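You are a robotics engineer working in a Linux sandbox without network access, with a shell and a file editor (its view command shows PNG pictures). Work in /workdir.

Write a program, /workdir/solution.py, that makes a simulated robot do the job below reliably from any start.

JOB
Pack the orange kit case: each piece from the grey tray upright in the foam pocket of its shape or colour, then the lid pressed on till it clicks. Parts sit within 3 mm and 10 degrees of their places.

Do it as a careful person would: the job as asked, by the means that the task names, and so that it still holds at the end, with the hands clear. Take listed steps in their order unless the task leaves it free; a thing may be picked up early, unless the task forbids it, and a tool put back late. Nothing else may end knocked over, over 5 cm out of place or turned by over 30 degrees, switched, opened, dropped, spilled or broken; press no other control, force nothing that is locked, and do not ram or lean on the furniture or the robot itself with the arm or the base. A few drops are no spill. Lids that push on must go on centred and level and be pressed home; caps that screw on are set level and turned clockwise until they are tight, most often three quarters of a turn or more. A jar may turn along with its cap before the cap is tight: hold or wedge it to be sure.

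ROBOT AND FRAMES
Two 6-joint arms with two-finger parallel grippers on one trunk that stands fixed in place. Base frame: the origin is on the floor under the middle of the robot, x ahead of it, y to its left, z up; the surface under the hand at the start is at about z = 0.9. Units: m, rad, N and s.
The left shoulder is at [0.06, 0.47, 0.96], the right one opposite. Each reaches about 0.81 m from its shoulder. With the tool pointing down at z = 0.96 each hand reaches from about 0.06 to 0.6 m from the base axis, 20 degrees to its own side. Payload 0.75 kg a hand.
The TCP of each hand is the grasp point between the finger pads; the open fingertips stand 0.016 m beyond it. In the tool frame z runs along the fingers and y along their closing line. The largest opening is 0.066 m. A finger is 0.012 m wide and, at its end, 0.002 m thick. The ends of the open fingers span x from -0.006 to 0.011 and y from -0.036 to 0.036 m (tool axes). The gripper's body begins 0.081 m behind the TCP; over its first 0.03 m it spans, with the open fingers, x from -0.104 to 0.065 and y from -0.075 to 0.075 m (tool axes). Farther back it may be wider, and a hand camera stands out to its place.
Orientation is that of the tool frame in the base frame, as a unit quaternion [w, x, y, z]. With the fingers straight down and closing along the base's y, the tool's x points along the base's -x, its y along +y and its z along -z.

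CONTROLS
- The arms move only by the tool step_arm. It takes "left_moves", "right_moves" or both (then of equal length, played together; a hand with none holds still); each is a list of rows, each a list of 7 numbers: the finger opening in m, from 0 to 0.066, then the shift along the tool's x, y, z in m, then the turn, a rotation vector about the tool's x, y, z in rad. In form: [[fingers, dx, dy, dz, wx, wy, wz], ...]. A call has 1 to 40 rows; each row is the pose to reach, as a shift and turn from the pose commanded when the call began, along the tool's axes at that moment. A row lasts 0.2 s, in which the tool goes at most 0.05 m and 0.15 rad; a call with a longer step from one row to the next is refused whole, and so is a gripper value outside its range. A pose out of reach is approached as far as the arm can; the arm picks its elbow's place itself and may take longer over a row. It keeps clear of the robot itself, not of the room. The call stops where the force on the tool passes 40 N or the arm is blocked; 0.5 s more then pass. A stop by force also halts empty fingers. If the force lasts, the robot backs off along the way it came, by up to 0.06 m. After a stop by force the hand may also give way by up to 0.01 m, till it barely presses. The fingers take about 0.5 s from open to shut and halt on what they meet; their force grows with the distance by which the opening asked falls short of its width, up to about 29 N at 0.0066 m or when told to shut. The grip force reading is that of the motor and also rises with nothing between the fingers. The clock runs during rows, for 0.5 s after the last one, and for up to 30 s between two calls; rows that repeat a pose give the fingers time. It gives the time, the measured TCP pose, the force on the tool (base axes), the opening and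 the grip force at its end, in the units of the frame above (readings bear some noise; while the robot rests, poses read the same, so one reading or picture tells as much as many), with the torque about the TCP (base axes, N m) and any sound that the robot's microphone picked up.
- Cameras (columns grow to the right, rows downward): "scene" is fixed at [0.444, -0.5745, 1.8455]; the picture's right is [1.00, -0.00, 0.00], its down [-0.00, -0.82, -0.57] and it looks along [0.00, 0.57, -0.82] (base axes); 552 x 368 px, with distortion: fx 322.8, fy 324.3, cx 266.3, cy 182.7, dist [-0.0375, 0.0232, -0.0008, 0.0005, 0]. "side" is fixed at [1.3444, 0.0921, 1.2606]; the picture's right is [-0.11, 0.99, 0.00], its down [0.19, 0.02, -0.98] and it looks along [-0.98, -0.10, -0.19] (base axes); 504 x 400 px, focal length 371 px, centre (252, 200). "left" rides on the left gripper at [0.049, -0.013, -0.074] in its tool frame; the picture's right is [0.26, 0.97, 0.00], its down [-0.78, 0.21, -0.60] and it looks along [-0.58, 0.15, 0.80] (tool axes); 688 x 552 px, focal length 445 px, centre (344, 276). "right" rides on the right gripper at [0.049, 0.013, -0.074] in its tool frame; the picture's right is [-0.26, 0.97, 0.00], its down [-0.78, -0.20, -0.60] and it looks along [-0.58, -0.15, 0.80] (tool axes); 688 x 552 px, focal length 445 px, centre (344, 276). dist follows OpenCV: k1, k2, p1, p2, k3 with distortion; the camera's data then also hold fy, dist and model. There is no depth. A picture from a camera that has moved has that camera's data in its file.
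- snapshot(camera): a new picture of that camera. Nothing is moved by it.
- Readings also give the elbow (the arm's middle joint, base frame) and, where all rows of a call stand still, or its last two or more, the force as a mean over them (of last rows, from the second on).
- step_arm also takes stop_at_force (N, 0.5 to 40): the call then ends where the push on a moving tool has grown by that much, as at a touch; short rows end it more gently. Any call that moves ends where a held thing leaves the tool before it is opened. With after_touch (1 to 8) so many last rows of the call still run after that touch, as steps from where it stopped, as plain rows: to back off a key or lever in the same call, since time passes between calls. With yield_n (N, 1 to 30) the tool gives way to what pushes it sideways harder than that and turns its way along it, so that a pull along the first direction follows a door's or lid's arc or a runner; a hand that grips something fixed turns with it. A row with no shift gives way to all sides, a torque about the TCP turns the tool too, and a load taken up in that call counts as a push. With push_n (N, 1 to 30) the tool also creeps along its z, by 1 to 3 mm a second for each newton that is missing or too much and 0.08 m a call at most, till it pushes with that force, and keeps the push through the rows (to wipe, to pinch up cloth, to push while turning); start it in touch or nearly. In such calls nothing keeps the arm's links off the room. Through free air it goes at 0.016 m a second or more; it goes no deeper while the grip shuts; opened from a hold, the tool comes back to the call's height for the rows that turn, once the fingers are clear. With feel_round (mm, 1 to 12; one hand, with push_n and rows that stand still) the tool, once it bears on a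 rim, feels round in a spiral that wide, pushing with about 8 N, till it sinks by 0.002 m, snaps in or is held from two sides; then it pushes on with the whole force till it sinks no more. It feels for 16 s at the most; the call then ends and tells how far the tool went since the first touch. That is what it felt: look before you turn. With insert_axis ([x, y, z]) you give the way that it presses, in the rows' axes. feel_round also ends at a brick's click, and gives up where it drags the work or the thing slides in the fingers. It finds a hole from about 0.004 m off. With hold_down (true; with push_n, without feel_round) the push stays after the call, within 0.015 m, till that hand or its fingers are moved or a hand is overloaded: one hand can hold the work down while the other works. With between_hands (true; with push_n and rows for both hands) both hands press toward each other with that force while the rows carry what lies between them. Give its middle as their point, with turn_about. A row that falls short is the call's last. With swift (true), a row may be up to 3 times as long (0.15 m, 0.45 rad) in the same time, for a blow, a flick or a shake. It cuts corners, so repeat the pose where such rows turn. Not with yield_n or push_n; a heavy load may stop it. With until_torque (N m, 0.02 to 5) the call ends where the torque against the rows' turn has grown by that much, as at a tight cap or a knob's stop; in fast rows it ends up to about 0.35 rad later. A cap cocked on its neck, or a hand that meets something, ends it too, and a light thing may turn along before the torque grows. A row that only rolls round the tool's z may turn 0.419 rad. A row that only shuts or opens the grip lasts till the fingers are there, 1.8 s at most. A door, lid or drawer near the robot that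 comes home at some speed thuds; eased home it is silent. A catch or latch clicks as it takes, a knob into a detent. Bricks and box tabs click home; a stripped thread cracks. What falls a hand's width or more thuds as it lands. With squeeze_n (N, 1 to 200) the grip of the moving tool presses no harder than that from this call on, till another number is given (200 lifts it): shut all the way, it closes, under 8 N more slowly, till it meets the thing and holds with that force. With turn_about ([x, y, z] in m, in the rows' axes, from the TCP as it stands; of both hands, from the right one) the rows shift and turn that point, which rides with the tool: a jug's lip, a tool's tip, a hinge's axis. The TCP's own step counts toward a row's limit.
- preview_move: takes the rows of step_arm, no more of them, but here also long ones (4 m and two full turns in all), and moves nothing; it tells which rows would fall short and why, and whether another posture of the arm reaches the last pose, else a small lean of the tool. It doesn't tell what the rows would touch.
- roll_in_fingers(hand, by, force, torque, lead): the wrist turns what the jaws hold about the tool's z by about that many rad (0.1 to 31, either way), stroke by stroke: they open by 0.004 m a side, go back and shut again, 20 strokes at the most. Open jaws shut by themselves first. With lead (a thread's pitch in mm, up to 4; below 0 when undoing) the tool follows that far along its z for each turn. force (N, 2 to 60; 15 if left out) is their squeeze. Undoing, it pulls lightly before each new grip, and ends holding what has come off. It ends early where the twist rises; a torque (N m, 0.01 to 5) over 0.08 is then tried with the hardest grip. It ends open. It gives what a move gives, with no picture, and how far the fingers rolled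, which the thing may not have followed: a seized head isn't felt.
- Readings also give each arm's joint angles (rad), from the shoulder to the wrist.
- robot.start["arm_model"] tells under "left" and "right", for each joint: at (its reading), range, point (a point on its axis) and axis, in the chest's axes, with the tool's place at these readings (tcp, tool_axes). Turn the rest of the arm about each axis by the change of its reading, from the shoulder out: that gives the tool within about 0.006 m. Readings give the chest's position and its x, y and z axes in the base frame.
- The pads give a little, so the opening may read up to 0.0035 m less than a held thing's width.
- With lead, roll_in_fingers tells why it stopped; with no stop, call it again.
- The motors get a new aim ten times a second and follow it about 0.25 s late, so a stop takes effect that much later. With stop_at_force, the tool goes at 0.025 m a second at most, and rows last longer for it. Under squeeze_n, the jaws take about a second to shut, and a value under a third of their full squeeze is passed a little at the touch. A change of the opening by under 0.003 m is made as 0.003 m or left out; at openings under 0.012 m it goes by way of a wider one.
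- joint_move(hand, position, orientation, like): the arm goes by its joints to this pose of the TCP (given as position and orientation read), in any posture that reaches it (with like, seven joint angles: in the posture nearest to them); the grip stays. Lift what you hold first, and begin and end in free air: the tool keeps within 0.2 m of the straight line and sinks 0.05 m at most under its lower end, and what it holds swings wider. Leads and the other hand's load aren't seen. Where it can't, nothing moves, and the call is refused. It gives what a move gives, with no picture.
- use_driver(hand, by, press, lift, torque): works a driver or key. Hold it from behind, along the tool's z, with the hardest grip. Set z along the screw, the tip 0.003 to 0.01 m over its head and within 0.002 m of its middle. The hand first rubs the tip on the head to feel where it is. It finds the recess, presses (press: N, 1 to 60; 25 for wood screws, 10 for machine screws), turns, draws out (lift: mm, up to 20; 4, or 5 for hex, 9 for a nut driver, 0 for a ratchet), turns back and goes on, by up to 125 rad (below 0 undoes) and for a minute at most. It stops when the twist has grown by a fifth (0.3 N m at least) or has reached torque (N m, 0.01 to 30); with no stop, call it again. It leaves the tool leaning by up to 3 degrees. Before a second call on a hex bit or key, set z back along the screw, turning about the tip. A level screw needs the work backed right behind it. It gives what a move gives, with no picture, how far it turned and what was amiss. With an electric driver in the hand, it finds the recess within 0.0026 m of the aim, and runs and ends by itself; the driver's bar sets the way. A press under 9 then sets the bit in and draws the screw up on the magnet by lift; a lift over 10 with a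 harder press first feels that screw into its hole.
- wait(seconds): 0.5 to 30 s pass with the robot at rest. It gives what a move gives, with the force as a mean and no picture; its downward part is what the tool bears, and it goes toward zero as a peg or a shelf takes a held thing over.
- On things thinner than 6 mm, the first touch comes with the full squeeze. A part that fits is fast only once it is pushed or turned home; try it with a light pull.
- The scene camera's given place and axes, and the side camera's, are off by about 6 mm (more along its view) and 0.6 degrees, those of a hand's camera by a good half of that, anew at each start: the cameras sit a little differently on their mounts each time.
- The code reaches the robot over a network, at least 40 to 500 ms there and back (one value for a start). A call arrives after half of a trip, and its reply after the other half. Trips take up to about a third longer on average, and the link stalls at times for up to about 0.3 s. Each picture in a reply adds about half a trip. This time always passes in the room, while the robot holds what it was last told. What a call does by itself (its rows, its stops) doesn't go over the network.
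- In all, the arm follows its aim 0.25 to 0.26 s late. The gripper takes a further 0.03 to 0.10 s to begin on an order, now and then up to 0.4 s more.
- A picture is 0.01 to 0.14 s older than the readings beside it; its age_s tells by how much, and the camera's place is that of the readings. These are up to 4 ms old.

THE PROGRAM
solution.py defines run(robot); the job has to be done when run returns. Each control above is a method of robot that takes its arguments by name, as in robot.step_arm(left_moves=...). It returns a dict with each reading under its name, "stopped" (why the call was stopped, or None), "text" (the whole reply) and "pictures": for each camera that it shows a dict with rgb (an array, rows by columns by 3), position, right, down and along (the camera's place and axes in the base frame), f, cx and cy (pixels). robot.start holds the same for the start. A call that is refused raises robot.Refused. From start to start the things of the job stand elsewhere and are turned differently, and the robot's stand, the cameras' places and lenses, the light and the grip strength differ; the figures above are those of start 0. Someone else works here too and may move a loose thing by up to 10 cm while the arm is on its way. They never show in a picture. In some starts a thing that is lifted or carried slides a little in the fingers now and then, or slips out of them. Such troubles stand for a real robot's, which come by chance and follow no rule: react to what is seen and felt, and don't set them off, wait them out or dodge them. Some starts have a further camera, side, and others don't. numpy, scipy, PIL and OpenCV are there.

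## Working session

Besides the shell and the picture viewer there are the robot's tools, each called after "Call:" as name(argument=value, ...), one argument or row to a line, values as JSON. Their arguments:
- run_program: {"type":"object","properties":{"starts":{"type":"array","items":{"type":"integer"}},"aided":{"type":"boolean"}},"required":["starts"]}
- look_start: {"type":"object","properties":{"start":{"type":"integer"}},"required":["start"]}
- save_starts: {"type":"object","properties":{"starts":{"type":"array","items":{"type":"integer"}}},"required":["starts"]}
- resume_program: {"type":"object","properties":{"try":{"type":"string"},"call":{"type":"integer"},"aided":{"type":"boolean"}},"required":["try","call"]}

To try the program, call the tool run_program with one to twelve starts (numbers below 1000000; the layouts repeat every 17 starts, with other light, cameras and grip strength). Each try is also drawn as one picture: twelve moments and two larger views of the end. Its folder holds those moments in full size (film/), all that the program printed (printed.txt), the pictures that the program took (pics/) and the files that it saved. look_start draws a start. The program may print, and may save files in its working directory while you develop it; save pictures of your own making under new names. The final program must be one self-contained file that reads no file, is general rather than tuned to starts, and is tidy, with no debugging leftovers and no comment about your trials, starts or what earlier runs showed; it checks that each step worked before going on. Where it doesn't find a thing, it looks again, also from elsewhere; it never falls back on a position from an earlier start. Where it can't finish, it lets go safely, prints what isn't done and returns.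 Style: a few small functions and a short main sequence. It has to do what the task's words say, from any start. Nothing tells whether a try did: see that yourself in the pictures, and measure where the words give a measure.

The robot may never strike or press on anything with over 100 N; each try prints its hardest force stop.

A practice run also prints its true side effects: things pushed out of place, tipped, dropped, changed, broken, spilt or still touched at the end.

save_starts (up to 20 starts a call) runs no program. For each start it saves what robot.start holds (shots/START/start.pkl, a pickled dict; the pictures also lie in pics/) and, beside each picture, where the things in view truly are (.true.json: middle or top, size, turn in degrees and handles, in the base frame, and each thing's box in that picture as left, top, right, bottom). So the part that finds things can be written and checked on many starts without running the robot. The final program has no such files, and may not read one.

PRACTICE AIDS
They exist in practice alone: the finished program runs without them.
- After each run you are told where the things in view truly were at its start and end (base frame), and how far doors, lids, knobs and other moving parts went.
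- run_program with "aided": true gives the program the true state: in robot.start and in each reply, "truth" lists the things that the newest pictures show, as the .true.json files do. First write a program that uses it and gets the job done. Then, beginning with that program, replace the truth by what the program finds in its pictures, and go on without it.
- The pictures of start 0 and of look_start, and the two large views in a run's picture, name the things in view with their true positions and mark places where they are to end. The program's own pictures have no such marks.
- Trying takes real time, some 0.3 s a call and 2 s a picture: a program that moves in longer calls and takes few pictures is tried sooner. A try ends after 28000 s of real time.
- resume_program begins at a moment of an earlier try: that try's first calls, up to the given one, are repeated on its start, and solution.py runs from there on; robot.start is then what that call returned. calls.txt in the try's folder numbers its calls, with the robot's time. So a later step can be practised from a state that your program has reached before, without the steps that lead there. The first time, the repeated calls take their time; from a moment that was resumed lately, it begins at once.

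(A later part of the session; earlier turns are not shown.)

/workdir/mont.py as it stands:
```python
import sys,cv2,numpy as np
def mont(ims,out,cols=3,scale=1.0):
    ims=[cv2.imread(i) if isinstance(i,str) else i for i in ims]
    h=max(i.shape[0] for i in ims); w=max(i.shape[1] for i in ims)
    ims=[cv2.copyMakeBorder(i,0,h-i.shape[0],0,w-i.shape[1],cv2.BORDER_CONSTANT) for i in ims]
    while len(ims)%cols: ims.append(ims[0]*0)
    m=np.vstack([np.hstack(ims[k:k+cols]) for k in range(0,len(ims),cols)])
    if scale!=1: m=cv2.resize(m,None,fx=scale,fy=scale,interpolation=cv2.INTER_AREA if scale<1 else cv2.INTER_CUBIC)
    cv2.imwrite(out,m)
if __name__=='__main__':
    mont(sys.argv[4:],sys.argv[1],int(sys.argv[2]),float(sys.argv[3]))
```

View /workdir/v/a.png

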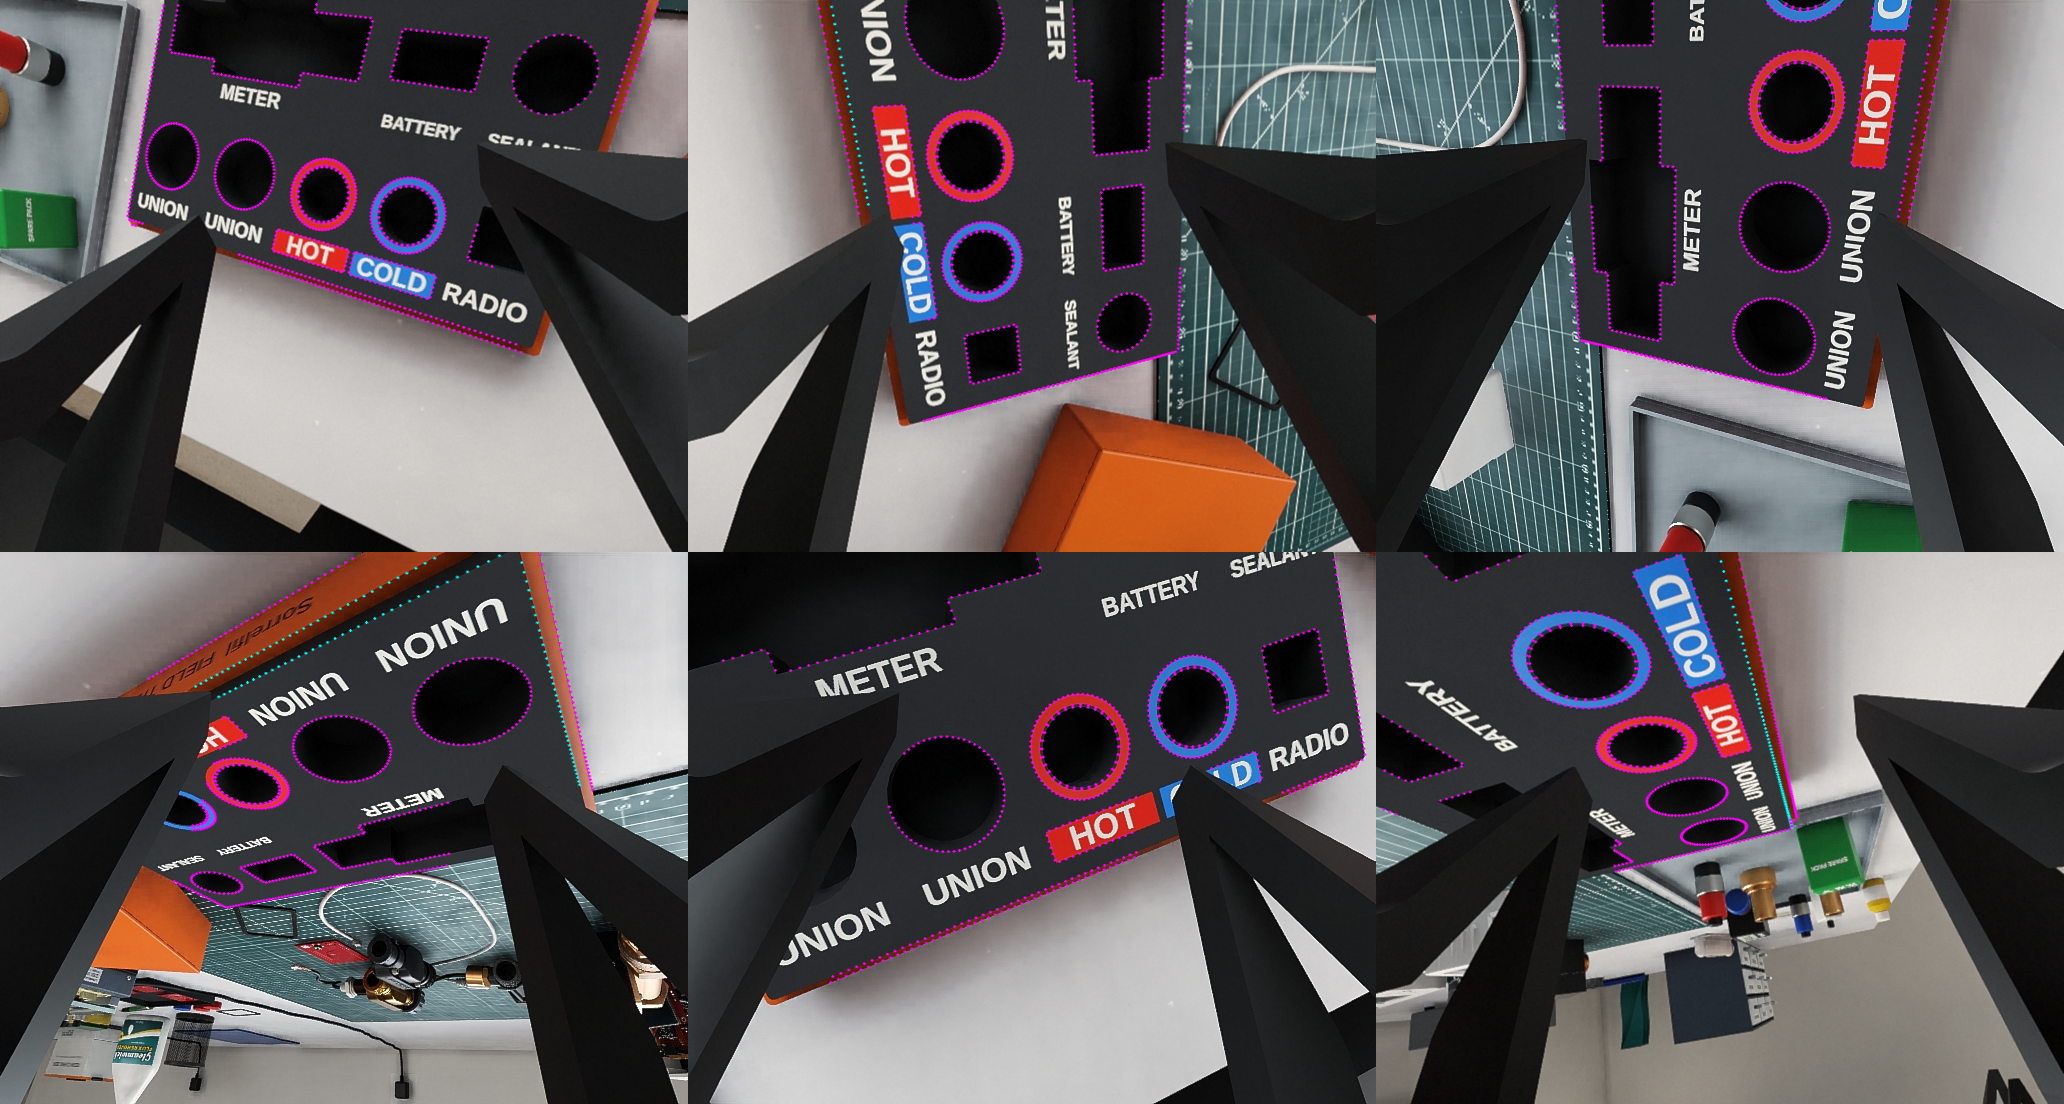

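```bash
cd /workdir && ls -la . dev runs && cat dev/geo.py dev/shape.py
```

```text
.:
total 40
drwxr-xr-x  8 agent agent 4096 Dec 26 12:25 .
drwxr-xr-x 22 root  root  4096 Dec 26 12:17 ..
drwxr-xr-x  3 agent agent 4096 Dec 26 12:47 dev
-rw-r--r--  1 agent agent  648 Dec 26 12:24 mont.py
drwxr-xr-x  2 agent agent 4096 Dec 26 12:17 pics
drwxr-xr-x  7 agent agent 4096 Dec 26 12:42 runs
drwxr-xr-x 19 agent agent 4096 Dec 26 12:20 shots
-rw-r--r--  1 agent agent  896 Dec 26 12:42 solution.py
drwxr-xr-x  3 agent agent 4096 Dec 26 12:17 start0
drwxr-xr-x  2 agent agent 4096 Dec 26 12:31 v

dev:
total 16920
drwxr-xr-x 3 agent agent     4096 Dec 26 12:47 .
drwxr-xr-x 8 agent agent     4096 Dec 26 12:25 ..
drwxr-xr-x 2 agent agent     4096 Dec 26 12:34 __pycache__
-rw-r--r-- 1 agent agent     2470 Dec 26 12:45 ba.py
-rw-r--r-- 1 agent agent    10885 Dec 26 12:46 case_P.pkl
-rw-r--r-- 1 agent agent 17204975 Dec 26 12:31 case_ba.pkl
-rw-r--r-- 1 agent agent     3091 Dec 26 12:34 exp.py
-rw-r--r-- 1 agent agent     1152 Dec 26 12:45 geo.py
-rw-r--r-- 1 agent agent     1918 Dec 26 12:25 kin.py
-rw-r--r-- 1 agent agent    19175 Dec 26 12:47 kin0.pkl
-rw-r--r-- 1 agent agent     3796 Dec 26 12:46 models0.py
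-rw-r--r-- 1 agent agent     8315 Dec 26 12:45 see.py
-rw-r--r-- 1 agent agent     4440 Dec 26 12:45 shape.py
-rw-r--r-- 1 agent agent      509 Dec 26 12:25 t1.py
-rw-r--r-- 1 agent agent     2624 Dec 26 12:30 t2.py
-rw-r--r-- 1 agent agent      363 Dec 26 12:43 t3.py
-rw-r--r-- 1 agent agent      951 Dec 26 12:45 t4.py
-rw-r--r-- 1 agent agent      891 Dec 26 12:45 t5.py
-rw-r--r-- 1 agent agent      631 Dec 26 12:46 t6.py
-rw-r--r-- 1 agent agent     1381 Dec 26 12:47 t7.py
-rw-r--r-- 1 agent agent     1717 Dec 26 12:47 t8.py

runs:
total 28
drwxr-xr-x 7 agent agent 4096 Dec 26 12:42 .
drwxr-xr-x 8 agent agent 4096 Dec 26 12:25 ..
drwxr-xr-x 3 agent agent 4096 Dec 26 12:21 002_start14
drwxr-xr-x 4 agent agent 4096 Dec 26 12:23 003_start0
drwxr-xr-x 4 agent agent 4096 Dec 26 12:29 004_start0
drwxr-xr-x 4 agent agent 4096 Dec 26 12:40 005_start0
drwxr-xr-x 4 agent agent 4096 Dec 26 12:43 006_start0
import cv2
import numpy as np
from numpy.linalg import inv, norm
from scipy.spatial.transform import Rotation

MM = 0.001
DEG = np.pi / 180
UP = np.array([0.0, 0.0, 1.0])


# ---------------------------------------------------------------- poses

def turn(vector):
    return cv2.Rodrigues(np.asarray(vector, float))[0]


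def turn_of(R):
    return Rotation.from_matrix(R[:3, :3]).as_rotvec()


def rx(angle):
    return turn([angle, 0, 0])


def ry(angle):
    return turn([0, angle, 0])


def rz(angle):
    return turn([0, 0, angle])


def pose(R=np.eye(3), p=(0, 0, 0)):
    T = np.eye(4)
    T[:3, :3], T[:3, 3] = R, p
    return T


def apply(T, points):
    return points @ T[:3, :3].T + T[:3, 3]


def shifted(T, by):
    return pose(p=by) @ T


def twisted(T, twist, pivot):
    """T turned about the pivot by twist[:3] and shifted by twist[3:], in base axes."""
    R = turn(twist[:3])
    return pose(R, pivot - R @ pivot + twist[3:]) @ T


def unit(v):
    return v / np.maximum(norm(v, axis=-1, keepdims=True), 1e-12)


def yaw_of(T):
    return np.arctan2(T[1, 0], T[0, 0])


def lean_of(T):
    return np.arccos(np.clip(T[2, 2], -1, 1))
from geo import *
# ---------------------------------------------------------------- shapes

def outline(size, at=(0, 0), inset=0.0):
    """Corners of a circle (one number: its diameter) or of a rectangle, in mm."""
    if np.isscalar(size):
        a = np.arange(32) * np.pi / 16
        return np.c_[np.cos(a), np.sin(a)] * (size / 2 - inset) * 1.003 + at
    return np.array([[1, 1], [-1, 1], [-1, -1], [1, -1]]) * (np.array(size) / 2 - inset) + at


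class Solid:
    """A convex prism between two polygons (mm), grown by a bevel; flat ones are mere marks."""

    def __init__(self, colour, foot, top, bevel=0.0):
        self.colour, self.bevel = colour, bevel * MM
        self.foot, self.top = foot * MM, top * MM
        self.flat = np.allclose(foot, top)
        along = np.roll(self.top, -1, 0) - self.top
        self.cap = unit(np.cross(along[0], along[1]))
        self.sides = unit(np.cross(along, self.cap if self.flat else self.top - self.foot))
        self.normals = np.vstack([self.sides, self.cap, -self.cap])
        self.corners = np.vstack([self.foot, self.top])
        self.offsets = (self.corners @ self.normals.T).max(0) + self.bevel

    def edges(self, spacing):
        """Rows of point, direction, both faces' normals, sharpness, bevel and colour along the edges."""
        rows, n = [], len(self.top)
        for i in range(n):
            side = self.sides[i]
            lines = [(self.top[i], self.top[(i + 1) % n], self.cap, side, True)]
            if not self.flat:
                lines += [(self.foot[i], self.foot[(i + 1) % n], -self.cap, side, True),
                          (self.foot[i], self.top[i], self.sides[i - 1], side, n < 8)]
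            for a, b, one, other, sharp in lines:
                count = int(norm(b - a) / spacing + 0.7071) or 1
                rest = [*unit(b - a), *one, *other, -1 if self.flat else sharp, self.bevel, COLOURS.index(self.colour)]
                rows += [[*(a + (b - a) * (k + 0.5) / count), *rest] for k in range(count)]
        return rows


def prism(colour, size, z0, z1=None, at=(0, 0), bevel=0.0, top=None, axes=np.eye(3)):
    ends = [(size, z0 + bevel), (top or size, z0 if z1 is None else z1 - bevel)]
    foot, head = (np.insert(outline(s, at, bevel), 2, z, axis=1) @ axes.T for s, z in ends)
    return Solid(colour, foot, head, bevel)


class Shape:
    """What a thing looks like: solids in its own frame, whose origin is the middle of its foot."""

    def __init__(self, solids, spacing=1.5):
        self.solids = [s for s in solids if not s.flat]
        self.edges = np.array([row for s in solids for row in s.edges(spacing * MM)])
        self.corners = np.vstack([s.corners for s in self.solids])
        self.centre = (self.corners.min(0) + self.corners.max(0)) / 2
        self.radius = norm(self.corners - self.centre, axis=1).max() + 2 * MM

    def contour(self, eye):
        """Points on the edges that an eye sees, their outward normals, colours, and which are creases."""
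        e = self.edges
        ray = unit(e[:, :3] - eye)
        one, other = (ray * e[:, 6:9]).sum(1) < 0, (ray * e[:, 9:12]).sum(1) < 0
        crease = one & other & (e[:, 12] > 0)
        keep = np.where(e[:, 12] < 0, one, (one != other) | crease)
        e, ray, crease = e[keep], ray[keep], crease[keep]
        middle = unit(e[:, 6:9] * (e[:, 12:13] >= 0) + e[:, 9:12])
        out = unit(np.cross(e[:, 3:6], ray))
        out *= np.where((out * middle).sum(1) < 0, -1, 1)[:, None]
        points = e[:, :3] + e[:, 13:14] * np.where(crease[:, None], middle, out)
        seen = ~self.hides(eye, points)
        return points[seen], out[seen], e[seen, 14].astype(int), crease[seen]

    def hides(self, eye, points, grow=-0.3 * MM):
        """Which points lie behind or inside this shape, seen from the eye."""
        hidden = np.zeros(len(points), bool)
        near = np.flatnonzero(norm(np.cross(unit(points - eye), self.centre - eye), axis=1) < self.radius)
        for solid in self.solids if len(near) else ():
            rate = (points[near] - eye) @ solid.normals.T
            t = (solid.offsets + grow - solid.normals @ eye) / np.where(rate == 0, 1e-12, rate)
            enter, leave = np.where(rate < 0, t, 0).max(1), np.where(rate >= 0, t, 1).min(1)
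            hidden[near] |= enter < np.minimum(leave, 1)
        return hidden


COLOURS = ["red", "blue", "green", "yellow", "brass", "orange", "black", "foam", "white", "grey"]
```

```bash
cd /workdir && cat dev/see.py dev/models0.py dev/ba.py
```

```text
from shape import *
# ---------------------------------------------------------------- seeing

def step(x, low, high):
    return np.clip((x - low) / (high - low), 0, 1)


def colour_maps(rgb):
    """How well each pixel agrees with each of COLOURS, from 0 to 1."""
    hue, saturation, value = cv2.split(cv2.cvtColor(rgb, cv2.COLOR_RGB2HSV))
    saturation *= value / (value + 12)
    vivid, pale = step(saturation, 0.3, 0.48), step(saturation, 0.36, 0.2)

    def near(centre, width):
        return step(abs((hue - centre + 180) % 360 - 180), width + 7, width)

    return [near(0, 9) * vivid, near(218, 16) * vivid, near(138, 18) * vivid, near(50, 7) * vivid,
            near(31, 11) * step(saturation, 0.2, 0.36), near(19, 8) * step(saturation, 0.45, 0.6),
            step(value, 110, 50) * step(saturation, 0.5, 0.3), step(value, 130, 85) * step(saturation, 0.5, 0.3),
            pale * step(value, 70, 120), pale * step(value, 30, 60)]


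def balanced(rgb):
    """The picture with the cast of its bright, pale parts taken out."""
    some = rgb[::4, ::4].reshape(-1, 3)
    high, low = some.max(1), some.min(1)
    pale = some[(high < 252) & (low > 110) & (high - low < 0.2 * high)]
    if len(pale) < 200:
        return rgb
    white = np.median(pale[pale.sum(1) >= np.percentile(pale.sum(1), 60)], axis=0)
    return rgb * (white.mean() / white)


def sample(image, at):
    flat = at.astype(np.float32).reshape(-1, at.shape[-2], 2)
    return cv2.remap(image, flat, None, cv2.INTER_LINEAR, borderMode=cv2.BORDER_REPLICATE).reshape(at.shape[:-1] + image.shape[2:])


class View:
    """One picture, with the camera's pose T and a mask of the pixels that the fingers leave free."""

    def __init__(self, picture):
        self.f, self.centre = picture["f"], np.array([picture["cx"], picture["cy"]]) - 0.5
        self.T = pose(Rotation.from_matrix(np.c_[picture["right"], picture["down"], picture["along"]]).as_matrix(),
                      picture["position"])
        rgb = picture["rgb"]
        if "dist" in picture:
            K = np.array([[self.f, 0, self.centre[0]], [0, self.f, self.centre[1]], [0, 0, 1]])
            lens = K.copy()
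            lens[1, 1] = picture.get("fy", self.f)
            rgb = cv2.undistort(rgb, lens, np.asarray(picture["dist"], float), None, K)
        rgb = balanced(rgb.astype(np.float32))
        self.blurred = {s: cv2.GaussianBlur(rgb, (0, 0), 0.7 * s) for s in (1, 2, 4)}
        self.colours = np.array(colour_maps(self.blurred[1]), np.float32)
        self.free = np.zeros(rgb.shape[:2], np.uint8)
        self.free[3:-3, 3:-3] = 1

    def pixels(self, points):
        local = apply(inv(self.T), points)
        return local[..., :2] / np.maximum(local[..., 2:], 0.004) * self.f + self.centre

    def rays(self, pixels):
        return unit(np.insert((pixels - self.centre) / self.f, 2, 1, axis=-1) @ self.T[:3, :3].T)

    def is_free(self, pixels):
        column, row = np.moveaxis(np.clip(pixels + 0.5, 0, np.array(self.free.shape[::-1]) - 1).astype(int), -1, 0)
        return self.free[row, column] > 0

    def cover(self, corners, margin):
        hull = cv2.convexHull(self.pixels(corners).astype(np.int32))
        cv2.fillConvexPoly(self.free, hull, 0)
        cv2.polylines(self.free, [hull], True, 0, 2 * margin)

    def contour(self, shape, T, others=()):
        """The visible edge points of a shape at pose T: places, pixels, pixel normals, colours, creases."""
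        eye = self.T[:3, 3]
        points, out, colour, crease = shape.contour(apply(inv(T), eye))
        points, out = apply(T, points), out @ T[:3, :3].T
        pixels = self.pixels(points)
        seen = self.is_free(pixels)
        for other, at in others:
            back = inv(at)
            seen[seen] = ~other.hides(apply(back, eye), apply(back, points[seen]), 0.5 * MM * (other.radius < 0.1) - 0.3 * MM)
        normals = unit((out @ self.T[:3, :3])[:, :2])
        return points[seen], pixels[seen], normals[seen], colour[seen], crease[seen]

    def edge_strength(self, at, normals, colour, crease, scale):
        """The contrast across edges at these pixels, and how well the colours beside them agree."""
        image, across = self.blurred[scale], normals[:, None] * scale
        change = sample(image, at + 0.7 * across) - sample(image, at - 0.7 * across)
        dark = np.isin(colour, [COLOURS.index("black"), COLOURS.index("foam")]) & ~crease
        contrast = np.where(dark[:, None], np.maximum(change.sum(-1), 0) / 3 ** 0.5, norm(change, axis=-1))
        layers = self.colours.reshape(-1, self.free.shape[1])
        at = np.clip(at, 0, np.array(self.free.shape[::-1]) - 1) + (colour[:, None] * [0, len(self.free)])[:, None]
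        across = normals[:, None] * (1.5 + scale)
        inside, outside = sample(layers, at - across), sample(layers, at + across)
        vivid = (colour < COLOURS.index("black")) & ~crease
        return contrast, inside * (1 - 0.8 * outside * vivid[:, None])


def edge_score(contrast, agreement):
    return contrast / (contrast + 10) * (0.15 + 0.85 * agreement)


def best_shift(view, contour, reach, scale):
    """The shift in the picture, within reach, at which a contour matches best, and its score."""
    _, pixels, normals, colour, crease = (x[::len(contour[0]) // 150 + 1] for x in contour)
    line = np.arange(-(reach // scale), reach // scale + 1) * scale
    shifts = np.stack(np.meshgrid(line, line), -1).reshape(-1, 2)
    at = pixels[:, None] + shifts
    score = np.where(view.is_free(at), edge_score(*view.edge_strength(at, normals, colour, crease, scale)), 0.2).mean(0)
    score *= 1 - 0.1 * (shifts ** 2).sum(1) / reach ** 2
    return shifts[score.argmax()], score.max()


def nearest_edges(view, contour, reach, scale):
    """For each contour point: how far along its normal the edge lies, and how sure that is."""
    _, pixels, normals, colour, crease = contour
    line = np.arange(-reach, reach + 0.1, scale / 2)
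    at = pixels[:, None] + normals[:, None] * line[:, None]
    contrast, agreement = view.edge_strength(at, normals, colour, crease, scale)
    left, middle, right = contrast[:, :-2], contrast[:, 1:-1], contrast[:, 2:]
    score = edge_score(middle, agreement[:, 1:-1]) * (middle >= left) * (middle > right) * view.is_free(at[:, 1:-1])
    best = np.arange(len(at)), (score * (1 - 0.5 * (line[1:-1] / reach) ** 2)).argmax(1)
    vertex = (right - left)[best] / np.maximum((2 * middle - left - right)[best], 1e-6) / 2
    return line[1:-1][best[1]] + np.clip(vertex, -0.5, 0.5) * scale / 2, score[best]


def fit(view, shape, start, spread, others=(), reach=0, pivot=None):
    """Move a shape from a start pose until its edges lie on the picture's.

    spread: how far off the start may be (turns about, shifts along the base axes, about the pivot).
    Returns the pose, the quality of the match (0 to 1) and the number of edge points in sight.
    """
    pivot = apply(start, shape.centre) if pivot is None else pivot
    twist, T, prior = np.zeros(6), start, np.diag(np.asarray(spread, float) ** -2.0)
    stages = [(reach, 2 if reach < 30 else 4), (12, 2)] * (reach > 12) + [(6, 2), (5, 1), (3.5, 1), (2.5, 1), (2.5, 1)]
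    for width, scale in stages:
        contour = points, pixels, normals, _, crease = view.contour(shape, T, others)
        if len(points) < 12:
            return start, 0.0, 0
        if width > 12:
            offset, sure = normals @ best_shift(view, contour, width, scale)[0], np.full(len(points), 0.5)
        else:
            offset, sure = nearest_edges(view, contour, width, scale)
        local = apply(inv(view.T), points)
        slope = np.c_[normals, -(normals * local[:, :2]).sum(1) / local[:, 2]] * view.f / local[:, 2:] @ view.T[:3, :3].T
        J = np.c_[np.cross(points - pivot - twist[3:], slope), slope]
        change, tolerance = np.zeros(6), 0.35 * width
        for _ in range(4):
            weight = sure * np.where(crease, 0.3, 1) / (1 + ((offset - J @ change) / tolerance) ** 2) / tolerance ** 2
            change = np.linalg.solve(J.T * weight @ J + prior, J.T * weight @ offset - prior @ twist)
        twist += change
        T = twisted(start, twist, pivot)
    support = sure / (1 + ((offset - J @ change) / 1.5) ** 4)
    return T, np.average(support, weights=np.where(crease, 0.3, 1)), len(points)
from see import *
AX=ry(90*DEG)   # prism axis along +x; section (u,v) -> (z=-u, y=v)
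P0=dict(
case=dict(W=236,D=150,hb=24,fw=228,fb=.4,fd=142,y1=-30,y2=38,u1=-90,u2=-42,hot=4,cold=47,rad=90,du=35.8,dt=27.7,ro=34.2,ri=26,dr=23.9,mx=-48,mL=111.9,mw=27.9,mb=51.9,mbw=41.9,bx=42,bl=37.9,bw=21.9,sx=90,ds=30.8,ly=-58,lw=40.2,lh=11.2),
lid=dict(W=236,D=150,h=48,px=39,pw=12,pd=12,bl=90,bw=14,b0=62,H=72),
union=dict(D=34,h=12,dc=26,hc=15,ds=22,H=46,bore=16),
hot=dict(d0=23,h0=12,D=24,h1=24,d2=22,h2=46,d3=12,H=52),
bottle=dict(D=28,h=35,dl=28.6,l0=8,l1=26,ds=15,hs=41,dc=15,H=52),
radio=dict(W=22,h=45,dn=8,H=53),
battery=dict(W=36,D=20,H=50),
meter=dict(W=50,D=40,H=46,dp=22,zp=15,xp=45,dc=26,L=55,sw=38,sd=18,sy=6),
tray=dict(W=300,D=190,t=4,H=11,h=4),
)
from types import SimpleNamespace as NS
def cross(p):
    q=np.array([[p.mL,-p.mw],[p.mL,p.mw],[p.mb,p.mw],[p.mb,p.mbw],[-p.mb,p.mbw],[-p.mb,p.mw]])/2
    q=np.insert(np.vstack([q,-q])+[p.mx,p.y2],2,30,axis=1); return Solid('black',q,q)
def solids(n,P):
    p=NS(**P)
    if n=='case':
        m=lambda c,s,x,y: prism(c,s,30,at=(x,y))
        return [prism('orange',(p.W,p.D),0,p.hb,bevel=1),prism('foam',(p.fw,p.fd),p.hb-1,30,bevel=p.fb),
          m('black',p.du,p.u1,p.y1),m('black',p.du,p.u2,p.y1),m('black',(p.dr,p.dr),p.rad,p.y1),
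          m('red',p.ro,p.hot,p.y1),m('blue',p.ro,p.cold,p.y1),
          m('foam',p.dt,p.hot,p.y1),m('foam',p.dt,p.cold,p.y1),
          m('red',(p.lw,p.lh),p.hot,p.ly),m('blue',(p.lw,p.lh),p.cold,p.ly),
          cross(p),m('black',(p.bl,p.bw),p.bx,p.y2),m('black',p.ds,p.sx,p.y2)]
    if n=='lid': return [prism('orange',(p.W,p.D),0,p.h,bevel=.5),prism('black',(p.bl,p.bw),p.b0,p.H,bevel=2)]+[prism('black',(p.pw,p.pd),p.h,p.b0,at=(s*p.px,0),bevel=.5) for s in (1,-1)]
    if n=='union': return [prism('brass',p.D,0,p.h,bevel=1),prism('brass',p.dc,p.h-2,p.hc,bevel=.7),prism('brass',p.ds,p.hc-2,p.H,bevel=.5),prism('black',p.bore,p.H)]
    if n in('hot','cold'): return [prism('black',p.d0,0,p.h0+1,bevel=1),prism('grey',p.D,p.h0,p.h1,bevel=.7),prism('red' if n=='hot' else 'blue',p.d2,p.h1-1,p.h2,bevel=1.5),prism('black',p.d3,p.h2-1,p.H,bevel=1)]
    if n=='bottle': return [prism('yellow',p.D,0,p.h,bevel=1),prism('white',p.dl,p.l0,p.l1),prism('yellow',p.D-1,p.h-.5,p.hs,top=p.ds),prism('white',p.dc,p.hs-1,p.H,bevel=1)]
    if n=='radio': return [prism('white',(p.W,p.W),0,p.h,bevel=1.5),prism('black',p.dn,p.h-1,p.H,bevel=1)]
    if n=='battery': return [prism('green',(p.W,p.D),0,p.H,bevel=1.5)]
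    if n=='meter': return [prism('black',(p.W,p.D),0,p.H,bevel=1.5),prism('brass',p.dp,-p.xp,p.xp,at=(-p.zp,0),axes=AX),prism('blue',p.dc,p.xp,p.L,at=(-p.zp,0),axes=AX,bevel=1),prism('blue',p.dc,-p.L,-p.xp,at=(-p.zp,0),axes=AX,bevel=1),prism('white',(p.sw,p.sd),p.H,at=(0,p.sy))]
    if n=='tray': return [prism('grey',(p.W,p.t),0,p.H,at=(0,s*(p.D-p.t)/2)) for s in (1,-1)]+[prism('grey',(p.t,p.D),0,p.H,at=(s*(p.W-p.t)/2,0)) for s in (1,-1)]
SP={'case':2.5,'lid':3,'tray':6}
def make(n,P): return Shape(solids(n,P),SP.get(n,1.5))
def finger(side,opening,F):
    p=NS(**F)
    def sec(z,x0,x1,t):
        y=sorted([side*(opening/2/MM+p.y0),side*(opening/2/MM+p.y0+t)])
        return np.array([[x1,y[1],z],[x0,y[1],z],[x0,y[0],z],[x1,y[0],z]])
    return Solid('black',sec(-40,p.b0,p.b1,p.tb),sec(p.z,p.a0,p.a1,p.ta))
F0=dict(z=16,a0=-2,a1=6,ta=2,b0=-20,b1=26,tb=20,y0=0)
def draw(view,rgb,items,scale=1):
    im=cv2.resize(np.ascontiguousarray(rgb[...,::-1]),None,fx=scale,fy=scale,interpolation=cv2.INTER_CUBIC)
    for k,(sh,T) in enumerate(items):
        c=view.contour(sh,T,[it for j,it in enumerate(items) if j!=k])
        for p,cr in zip(c[1],c[4]): cv2.circle(im,tuple(np.round(((p+.5)*scale-.5)*16).astype(int).tolist()),12,(255,255,0) if cr else (255,0,255),-1,cv2.LINE_AA,4)
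    return im
from models0 import *
from scipy.spatial import cKDTree
import pickle,sys,time,exp
sys.path.insert(0,'..')
from mont import mont
np.set_printoptions(precision=1,suppress=True,linewidth=170)
def mkview(l,cover=True):
    v=View(l['pic']); v.rgb=l['pic']['rgb']; h=l['cam']; v.tool=v.T@inv(exp.MOUNT[h]); v.w=l['r'][h+'_gripper_width']
    if cover:
        for s in (1,-1):
            c=finger(s,v.w,F0).corners; c=np.vstack([c,c[:4]+[0,s*.03,0],c[:4]+[-.02,0,-.02]]); v.cover(apply(v.tool,c),22)
    return v
def ba(mk,P,free,obs,widths=(8,6,5,3.5,2.5,2.5,2.5),psig=3,creasew=.3):
    """obs: list of dict(view,T,spread,others,[key]); obs with same key share a pose change"""
    P=dict(P); P00=dict(P); k=len(free)
    keys=list(dict.fromkeys(o.get('key',id(o)) for o in obs)); n=k+6*len(keys); acc=np.zeros(n)
    for w in widths:
        cache={}
        def shapes(o):
            a=o.get('arg')
            if a not in cache: cache[a]=(mk(P,a),[mk({**P,f:P[f]+.02},a) for f in free])
            return cache[a]
        H=np.zeros((n,n)); g=np.zeros(n); res=[]; pr=np.zeros(n); pr[:k]=psig**-2.
        for o in obs:
            sh,shs=shapes(o); v,T=o['view'],o['T']; j=k+6*keys.index(o.get('key',id(o))); pr[j:j+6]=np.array(o['spread'],float)**-2
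            c=pts,px,nm,col,cr=v.contour(sh,T,o.get('others',()))
            if len(pts)<10: continue
            off,sure=nearest_edges(v,c,w,2 if w>5.5 else 1)
            loc=apply(inv(v.T),pts); sl=np.c_[nm,-(nm*loc[:,:2]).sum(1)/loc[:,2]]*v.f/loc[:,2:]@v.T[:3,:3].T
            J=np.zeros((len(pts),n)); J[:,j:j+6]=np.c_[np.cross(pts-T[:3,3],sl),sl]
            eye=apply(inv(T),v.T[:3,3])
            for a,s2 in enumerate(shs):
                p2=apply(T,s2.contour(eye)[0]); d,ix=cKDTree(p2).query(pts); J[:,a]=((p2[ix]-pts)*sl).sum(1)/.02*(d<5e-5)
            tol=.35*w; W=sure*np.where(cr,creasew,1)/(1+(off/tol)**2)/tol**2
            H+=J.T*W@J; g+=J.T*W@off; res.append(off[sure>.3]); o['q']=np.mean(sure/(1+(off/1.5)**4))
        d=np.linalg.solve(H+np.diag(pr),g-pr*acc); acc+=d
        for a,f in enumerate(free): P[f]+=d[a]
        for o in obs:
            j=k+6*keys.index(o.get('key',id(o))); o['T']=twisted(o['T'],d[j:j+6],o['T'][:3,3])
    sd=np.sqrt(np.diag(inv(H+np.diag(pr))))
    print('med res %.2f'%np.median(abs(np.concatenate(res))),'q',np.round([o.get('q',0)*100 for o in obs]).astype(int)); print(', '.join(f'{f}={P[f]:.2f}(±{sd[a]:.2f})' for a,f in enumerate(free)))
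    return P
```

```bash
cd /workdir && cat dev/kin.py dev/exp.py t8.py t7.py mont.py
```

```text
import numpy as np
from scipy.spatial.transform import Rotation as Rot
SIDE={'left':-1,'right':1}
def rx(a): c,s=np.cos(a),np.sin(a); return np.array([[1,0,0],[0,c,-s],[0,s,c]])
def ry(a): c,s=np.cos(a),np.sin(a); return np.array([[c,0,s],[0,1,0],[-s,0,c]])
def rz(a): c,s=np.cos(a),np.sin(a); return np.array([[c,-s,0],[s,c,0],[0,0,1]])
def pose(R=np.eye(3),p=(0,0,0)):
    T=np.eye(4); T[:3,:3]=R; T[:3,3]=p; return T
UP=np.hypot(.3,.06); OFF=np.arctan2(.06,.3); FORE=.3; HAND=.1997
R0=ry(np.pi/2)
LIM=np.array([[-3.054,3.054],[-1.815,1.2217],[.035,3.106],[-3.054,3.054],[-1.8326,2.199],[-3.054,3.054]])
def fk(h,q):
    s=SIDE[h]; B=rz(s*q[0]); F=B@ry(q[1]+q[2]-np.pi/2)
    w=np.array([.06,-s*.47,.96])+B@ry(q[1])@[.06,0,.3]+F[:,0]*FORE
    R=F@rx(s*q[3])@ry(q[4])@rx(s*q[5])@R0
    return pose(R,w+HAND*R[:,2])
def ik(h,T):
    s=SIDE[h]; w=T[:3,3]-HAND*T[:3,2]-[.06,-s*.47,.96]
    d=np.linalg.norm(w)
    if d>UP+FORE: return None
    az=np.arctan2(w[1],w[0]); bend=np.arccos((d*d-UP*UP-FORE**2)/(2*UP*FORE))
    q2=np.arctan2(np.hypot(w[0],w[1]),w[2])-np.arctan2(FORE*np.sin(bend),UP+FORE*np.cos(bend))-OFF
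    q3=bend+OFF
    M=(rz(az)@ry(q2+q3-np.pi/2)).T@T[:3,:3]@R0.T
    q5=np.arccos(np.clip(M[0,0],-1,1)); q4=np.arctan2(M[1,0],-M[2,0]); q6=np.arctan2(M[0,1],M[0,2])
    q=np.array([s*az,q2,q3,s*q4,q5,s*q6])
    return q if np.all((q>=LIM[:,0])&(q<=LIM[:,1])) else None
def tool(yaw,tilt,roll=0):
    return rz(np.radians(yaw))@ry(-np.radians(tilt))@np.diag([-1.,1,-1])@rz(np.radians(roll))
def quat(R):
    q=Rot.from_matrix(R).as_quat(); return [float(q[3]),float(q[0]),float(q[1]),float(q[2])]
def readpose(r,h):
    q=r[h+'_orientation']; return pose(Rot.from_quat([q[1],q[2],q[3],q[0]]).as_matrix(),r[h+'_position'])
def joints(r,h): return np.delete(r[h+'_joint angles'],2)
def campose(p):
    R=np.array([p['right'],p['down'],p['along']]).T; u,_,v=np.linalg.svd(R); return pose(u@v,p['position'])
from kin import *
import pickle
MOUNT={'left':pose(Rot.from_rotvec([-.5446,-.4193,1.2633]).as_matrix(),[.049,-.0127,-.0738]),
       'right':pose(Rot.from_rotvec([-.4487,-.5840,1.7600]).as_matrix(),[.049,.0127,-.0738])}
def view(h,target,dist,R,px=(344,200)):
    d=np.array([(px[0]-344)/445,(px[1]-276)/445,1]); d/=np.linalg.norm(d)
    M=MOUNT[h]
    return pose(R,np.array(target)-R@(M[:3,3]+M[:3,:3]@d*dist))
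class Exp:
    def __init__(s,robot): s.robot=robot; s.log=[]; s.cmd={}; s.r=robot.start
    def jm(s,h,T,zmin=0.985):
        q=ik(h,T)
        if q is None or T[2,3]<zmin: print('skip',h,T[:3,3]); return False
        try: s.r=s.robot.joint_move(hand=h,position=[float(x) for x in T[:3,3]],orientation=quat(T[:3,:3]),like=[float(x) for x in np.insert(q,2,0)])
        except s.robot.Refused as e: print('REF',e); return False
        s.cmd[h]=T; return True
    def snap(s,c,tag=''):
        r=s.robot.snapshot(camera=c)
        s.log.append(dict(cam=c,tag=tag,pic=r['pictures'][c],r={k:v for k,v in s.r.items() if k!='pictures'},cmd=dict(s.cmd),truth=r.get('truth')))
    def save(s): pickle.dump(s.log,open('log.pkl','wb'))
def rotvec(R): return Rot.from_matrix(R).as_rotvec()
def inv(T): return np.linalg.inv(T)
class Exp2(Exp):
    grip={'left':.066,'right':.066}
    moves=[]
    def rows(s,h,Ts,hold=4,**kw):
        Ts=list(Ts)+[Ts[-1]]*hold
        while Ts:
            B=s.cmd[h]; rows=[]
            while Ts and len(rows)<40 and (not rows or np.linalg.norm(rows[-1][4:])<2.5):
                T=Ts.pop(0); D=inv(B)@T
                rows.append([float(x) for x in [s.grip[h],*D[:3,3],*rotvec(D[:3,:3])]])
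            s.r=s.robot.step_arm(**{h+'_moves':rows},**kw); s.cmd[h]=T
            if s.r['stopped']: print('STOP',s.r['stopped'])
        s.moves.append(dict(h=h,cmd=s.cmd[h],r={k:v for k,v in s.r.items() if k not in('pictures','truth','text')}))
    def line(s,h,T,hold=4,step=.03,**kw):
        A=s.cmd[h]; w=rotvec(A[:3,:3].T@T[:3,:3]); d=T[:3,3]-A[:3,3]
        n=int(max(np.linalg.norm(w)/.12,np.linalg.norm(d)/step))+1
        s.rows(h,[pose(A[:3,:3]@Rot.from_rotvec(w*k/n).as_matrix(),A[:3,3]+d*k/n) for k in range(1,n+1)],hold,**kw)
    def arc(s,h,T,hold=4):
        a,b=ik(h,s.cmd[h]),ik(h,T); n=int(abs(a-b).max()/.1)+1
        while True:
            Ts=[fk(h,a+(b-a)*k/n) for k in range(n+1)]
            if all(np.linalg.norm((inv(A)@B)[:3,3])<.045 and np.linalg.norm(rotvec((inv(A)@B)[:3,:3]))<.135 for A,B in zip(Ts,Ts[1:])): break
            n+=1
        s.rows(h,Ts[1:],hold)
    def raised(s,h,T,z=1.08):
        T=T.copy(); T[2,3]=max(T[2,3],z); sh=np.array([.06,-SIDE[h]*.47])
        for i in range(30):
            if ik(h,T) is not None: return T
            T[:2,3]+=(sh-T[:2,3])*.015
    def go(s,h,T,hold=6):
        if ik(h,T) is None or s.raised(h,T) is None: print('skip',h,T[:3,3]); return False
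        if s.cmd[h][2,3]<1.07: s.line(h,s.raised(h,s.cmd[h]),0)
        s.arc(h,s.raised(h,T),0); s.line(h,T,hold); return True
    def save(s): pickle.dump(s.log,open('log.pkl','wb')); pickle.dump(s.moves,open('moves.pkl','wb'))
import sys,cv2,numpy as np
def mont(ims,out,cols=3,scale=1.0):
    ims=[cv2.imread(i) if isinstance(i,str) else i for i in ims]
    h=max(i.shape[0] for i in ims); w=max(i.shape[1] for i in ims)
    ims=[cv2.copyMakeBorder(i,0,h-i.shape[0],0,w-i.shape[1],cv2.BORDER_CONSTANT) for i in ims]
    while len(ims)%cols: ims.append(ims[0]*0)
    m=np.vstack([np.hstack(ims[k:k+cols]) for k in range(0,len(ims),cols)])
    if scale!=1: m=cv2.resize(m,None,fx=scale,fy=scale,interpolation=cv2.INTER_AREA if scale<1 else cv2.INTER_CUBIC)
    cv2.imwrite(out,m)
if __name__=='__main__':
    mont(sys.argv[4:],sys.argv[1],int(sys.argv[2]),float(sys.argv[3]))cat: t8.py: No such file or directory
cat: t7.py: No such file or directory
```

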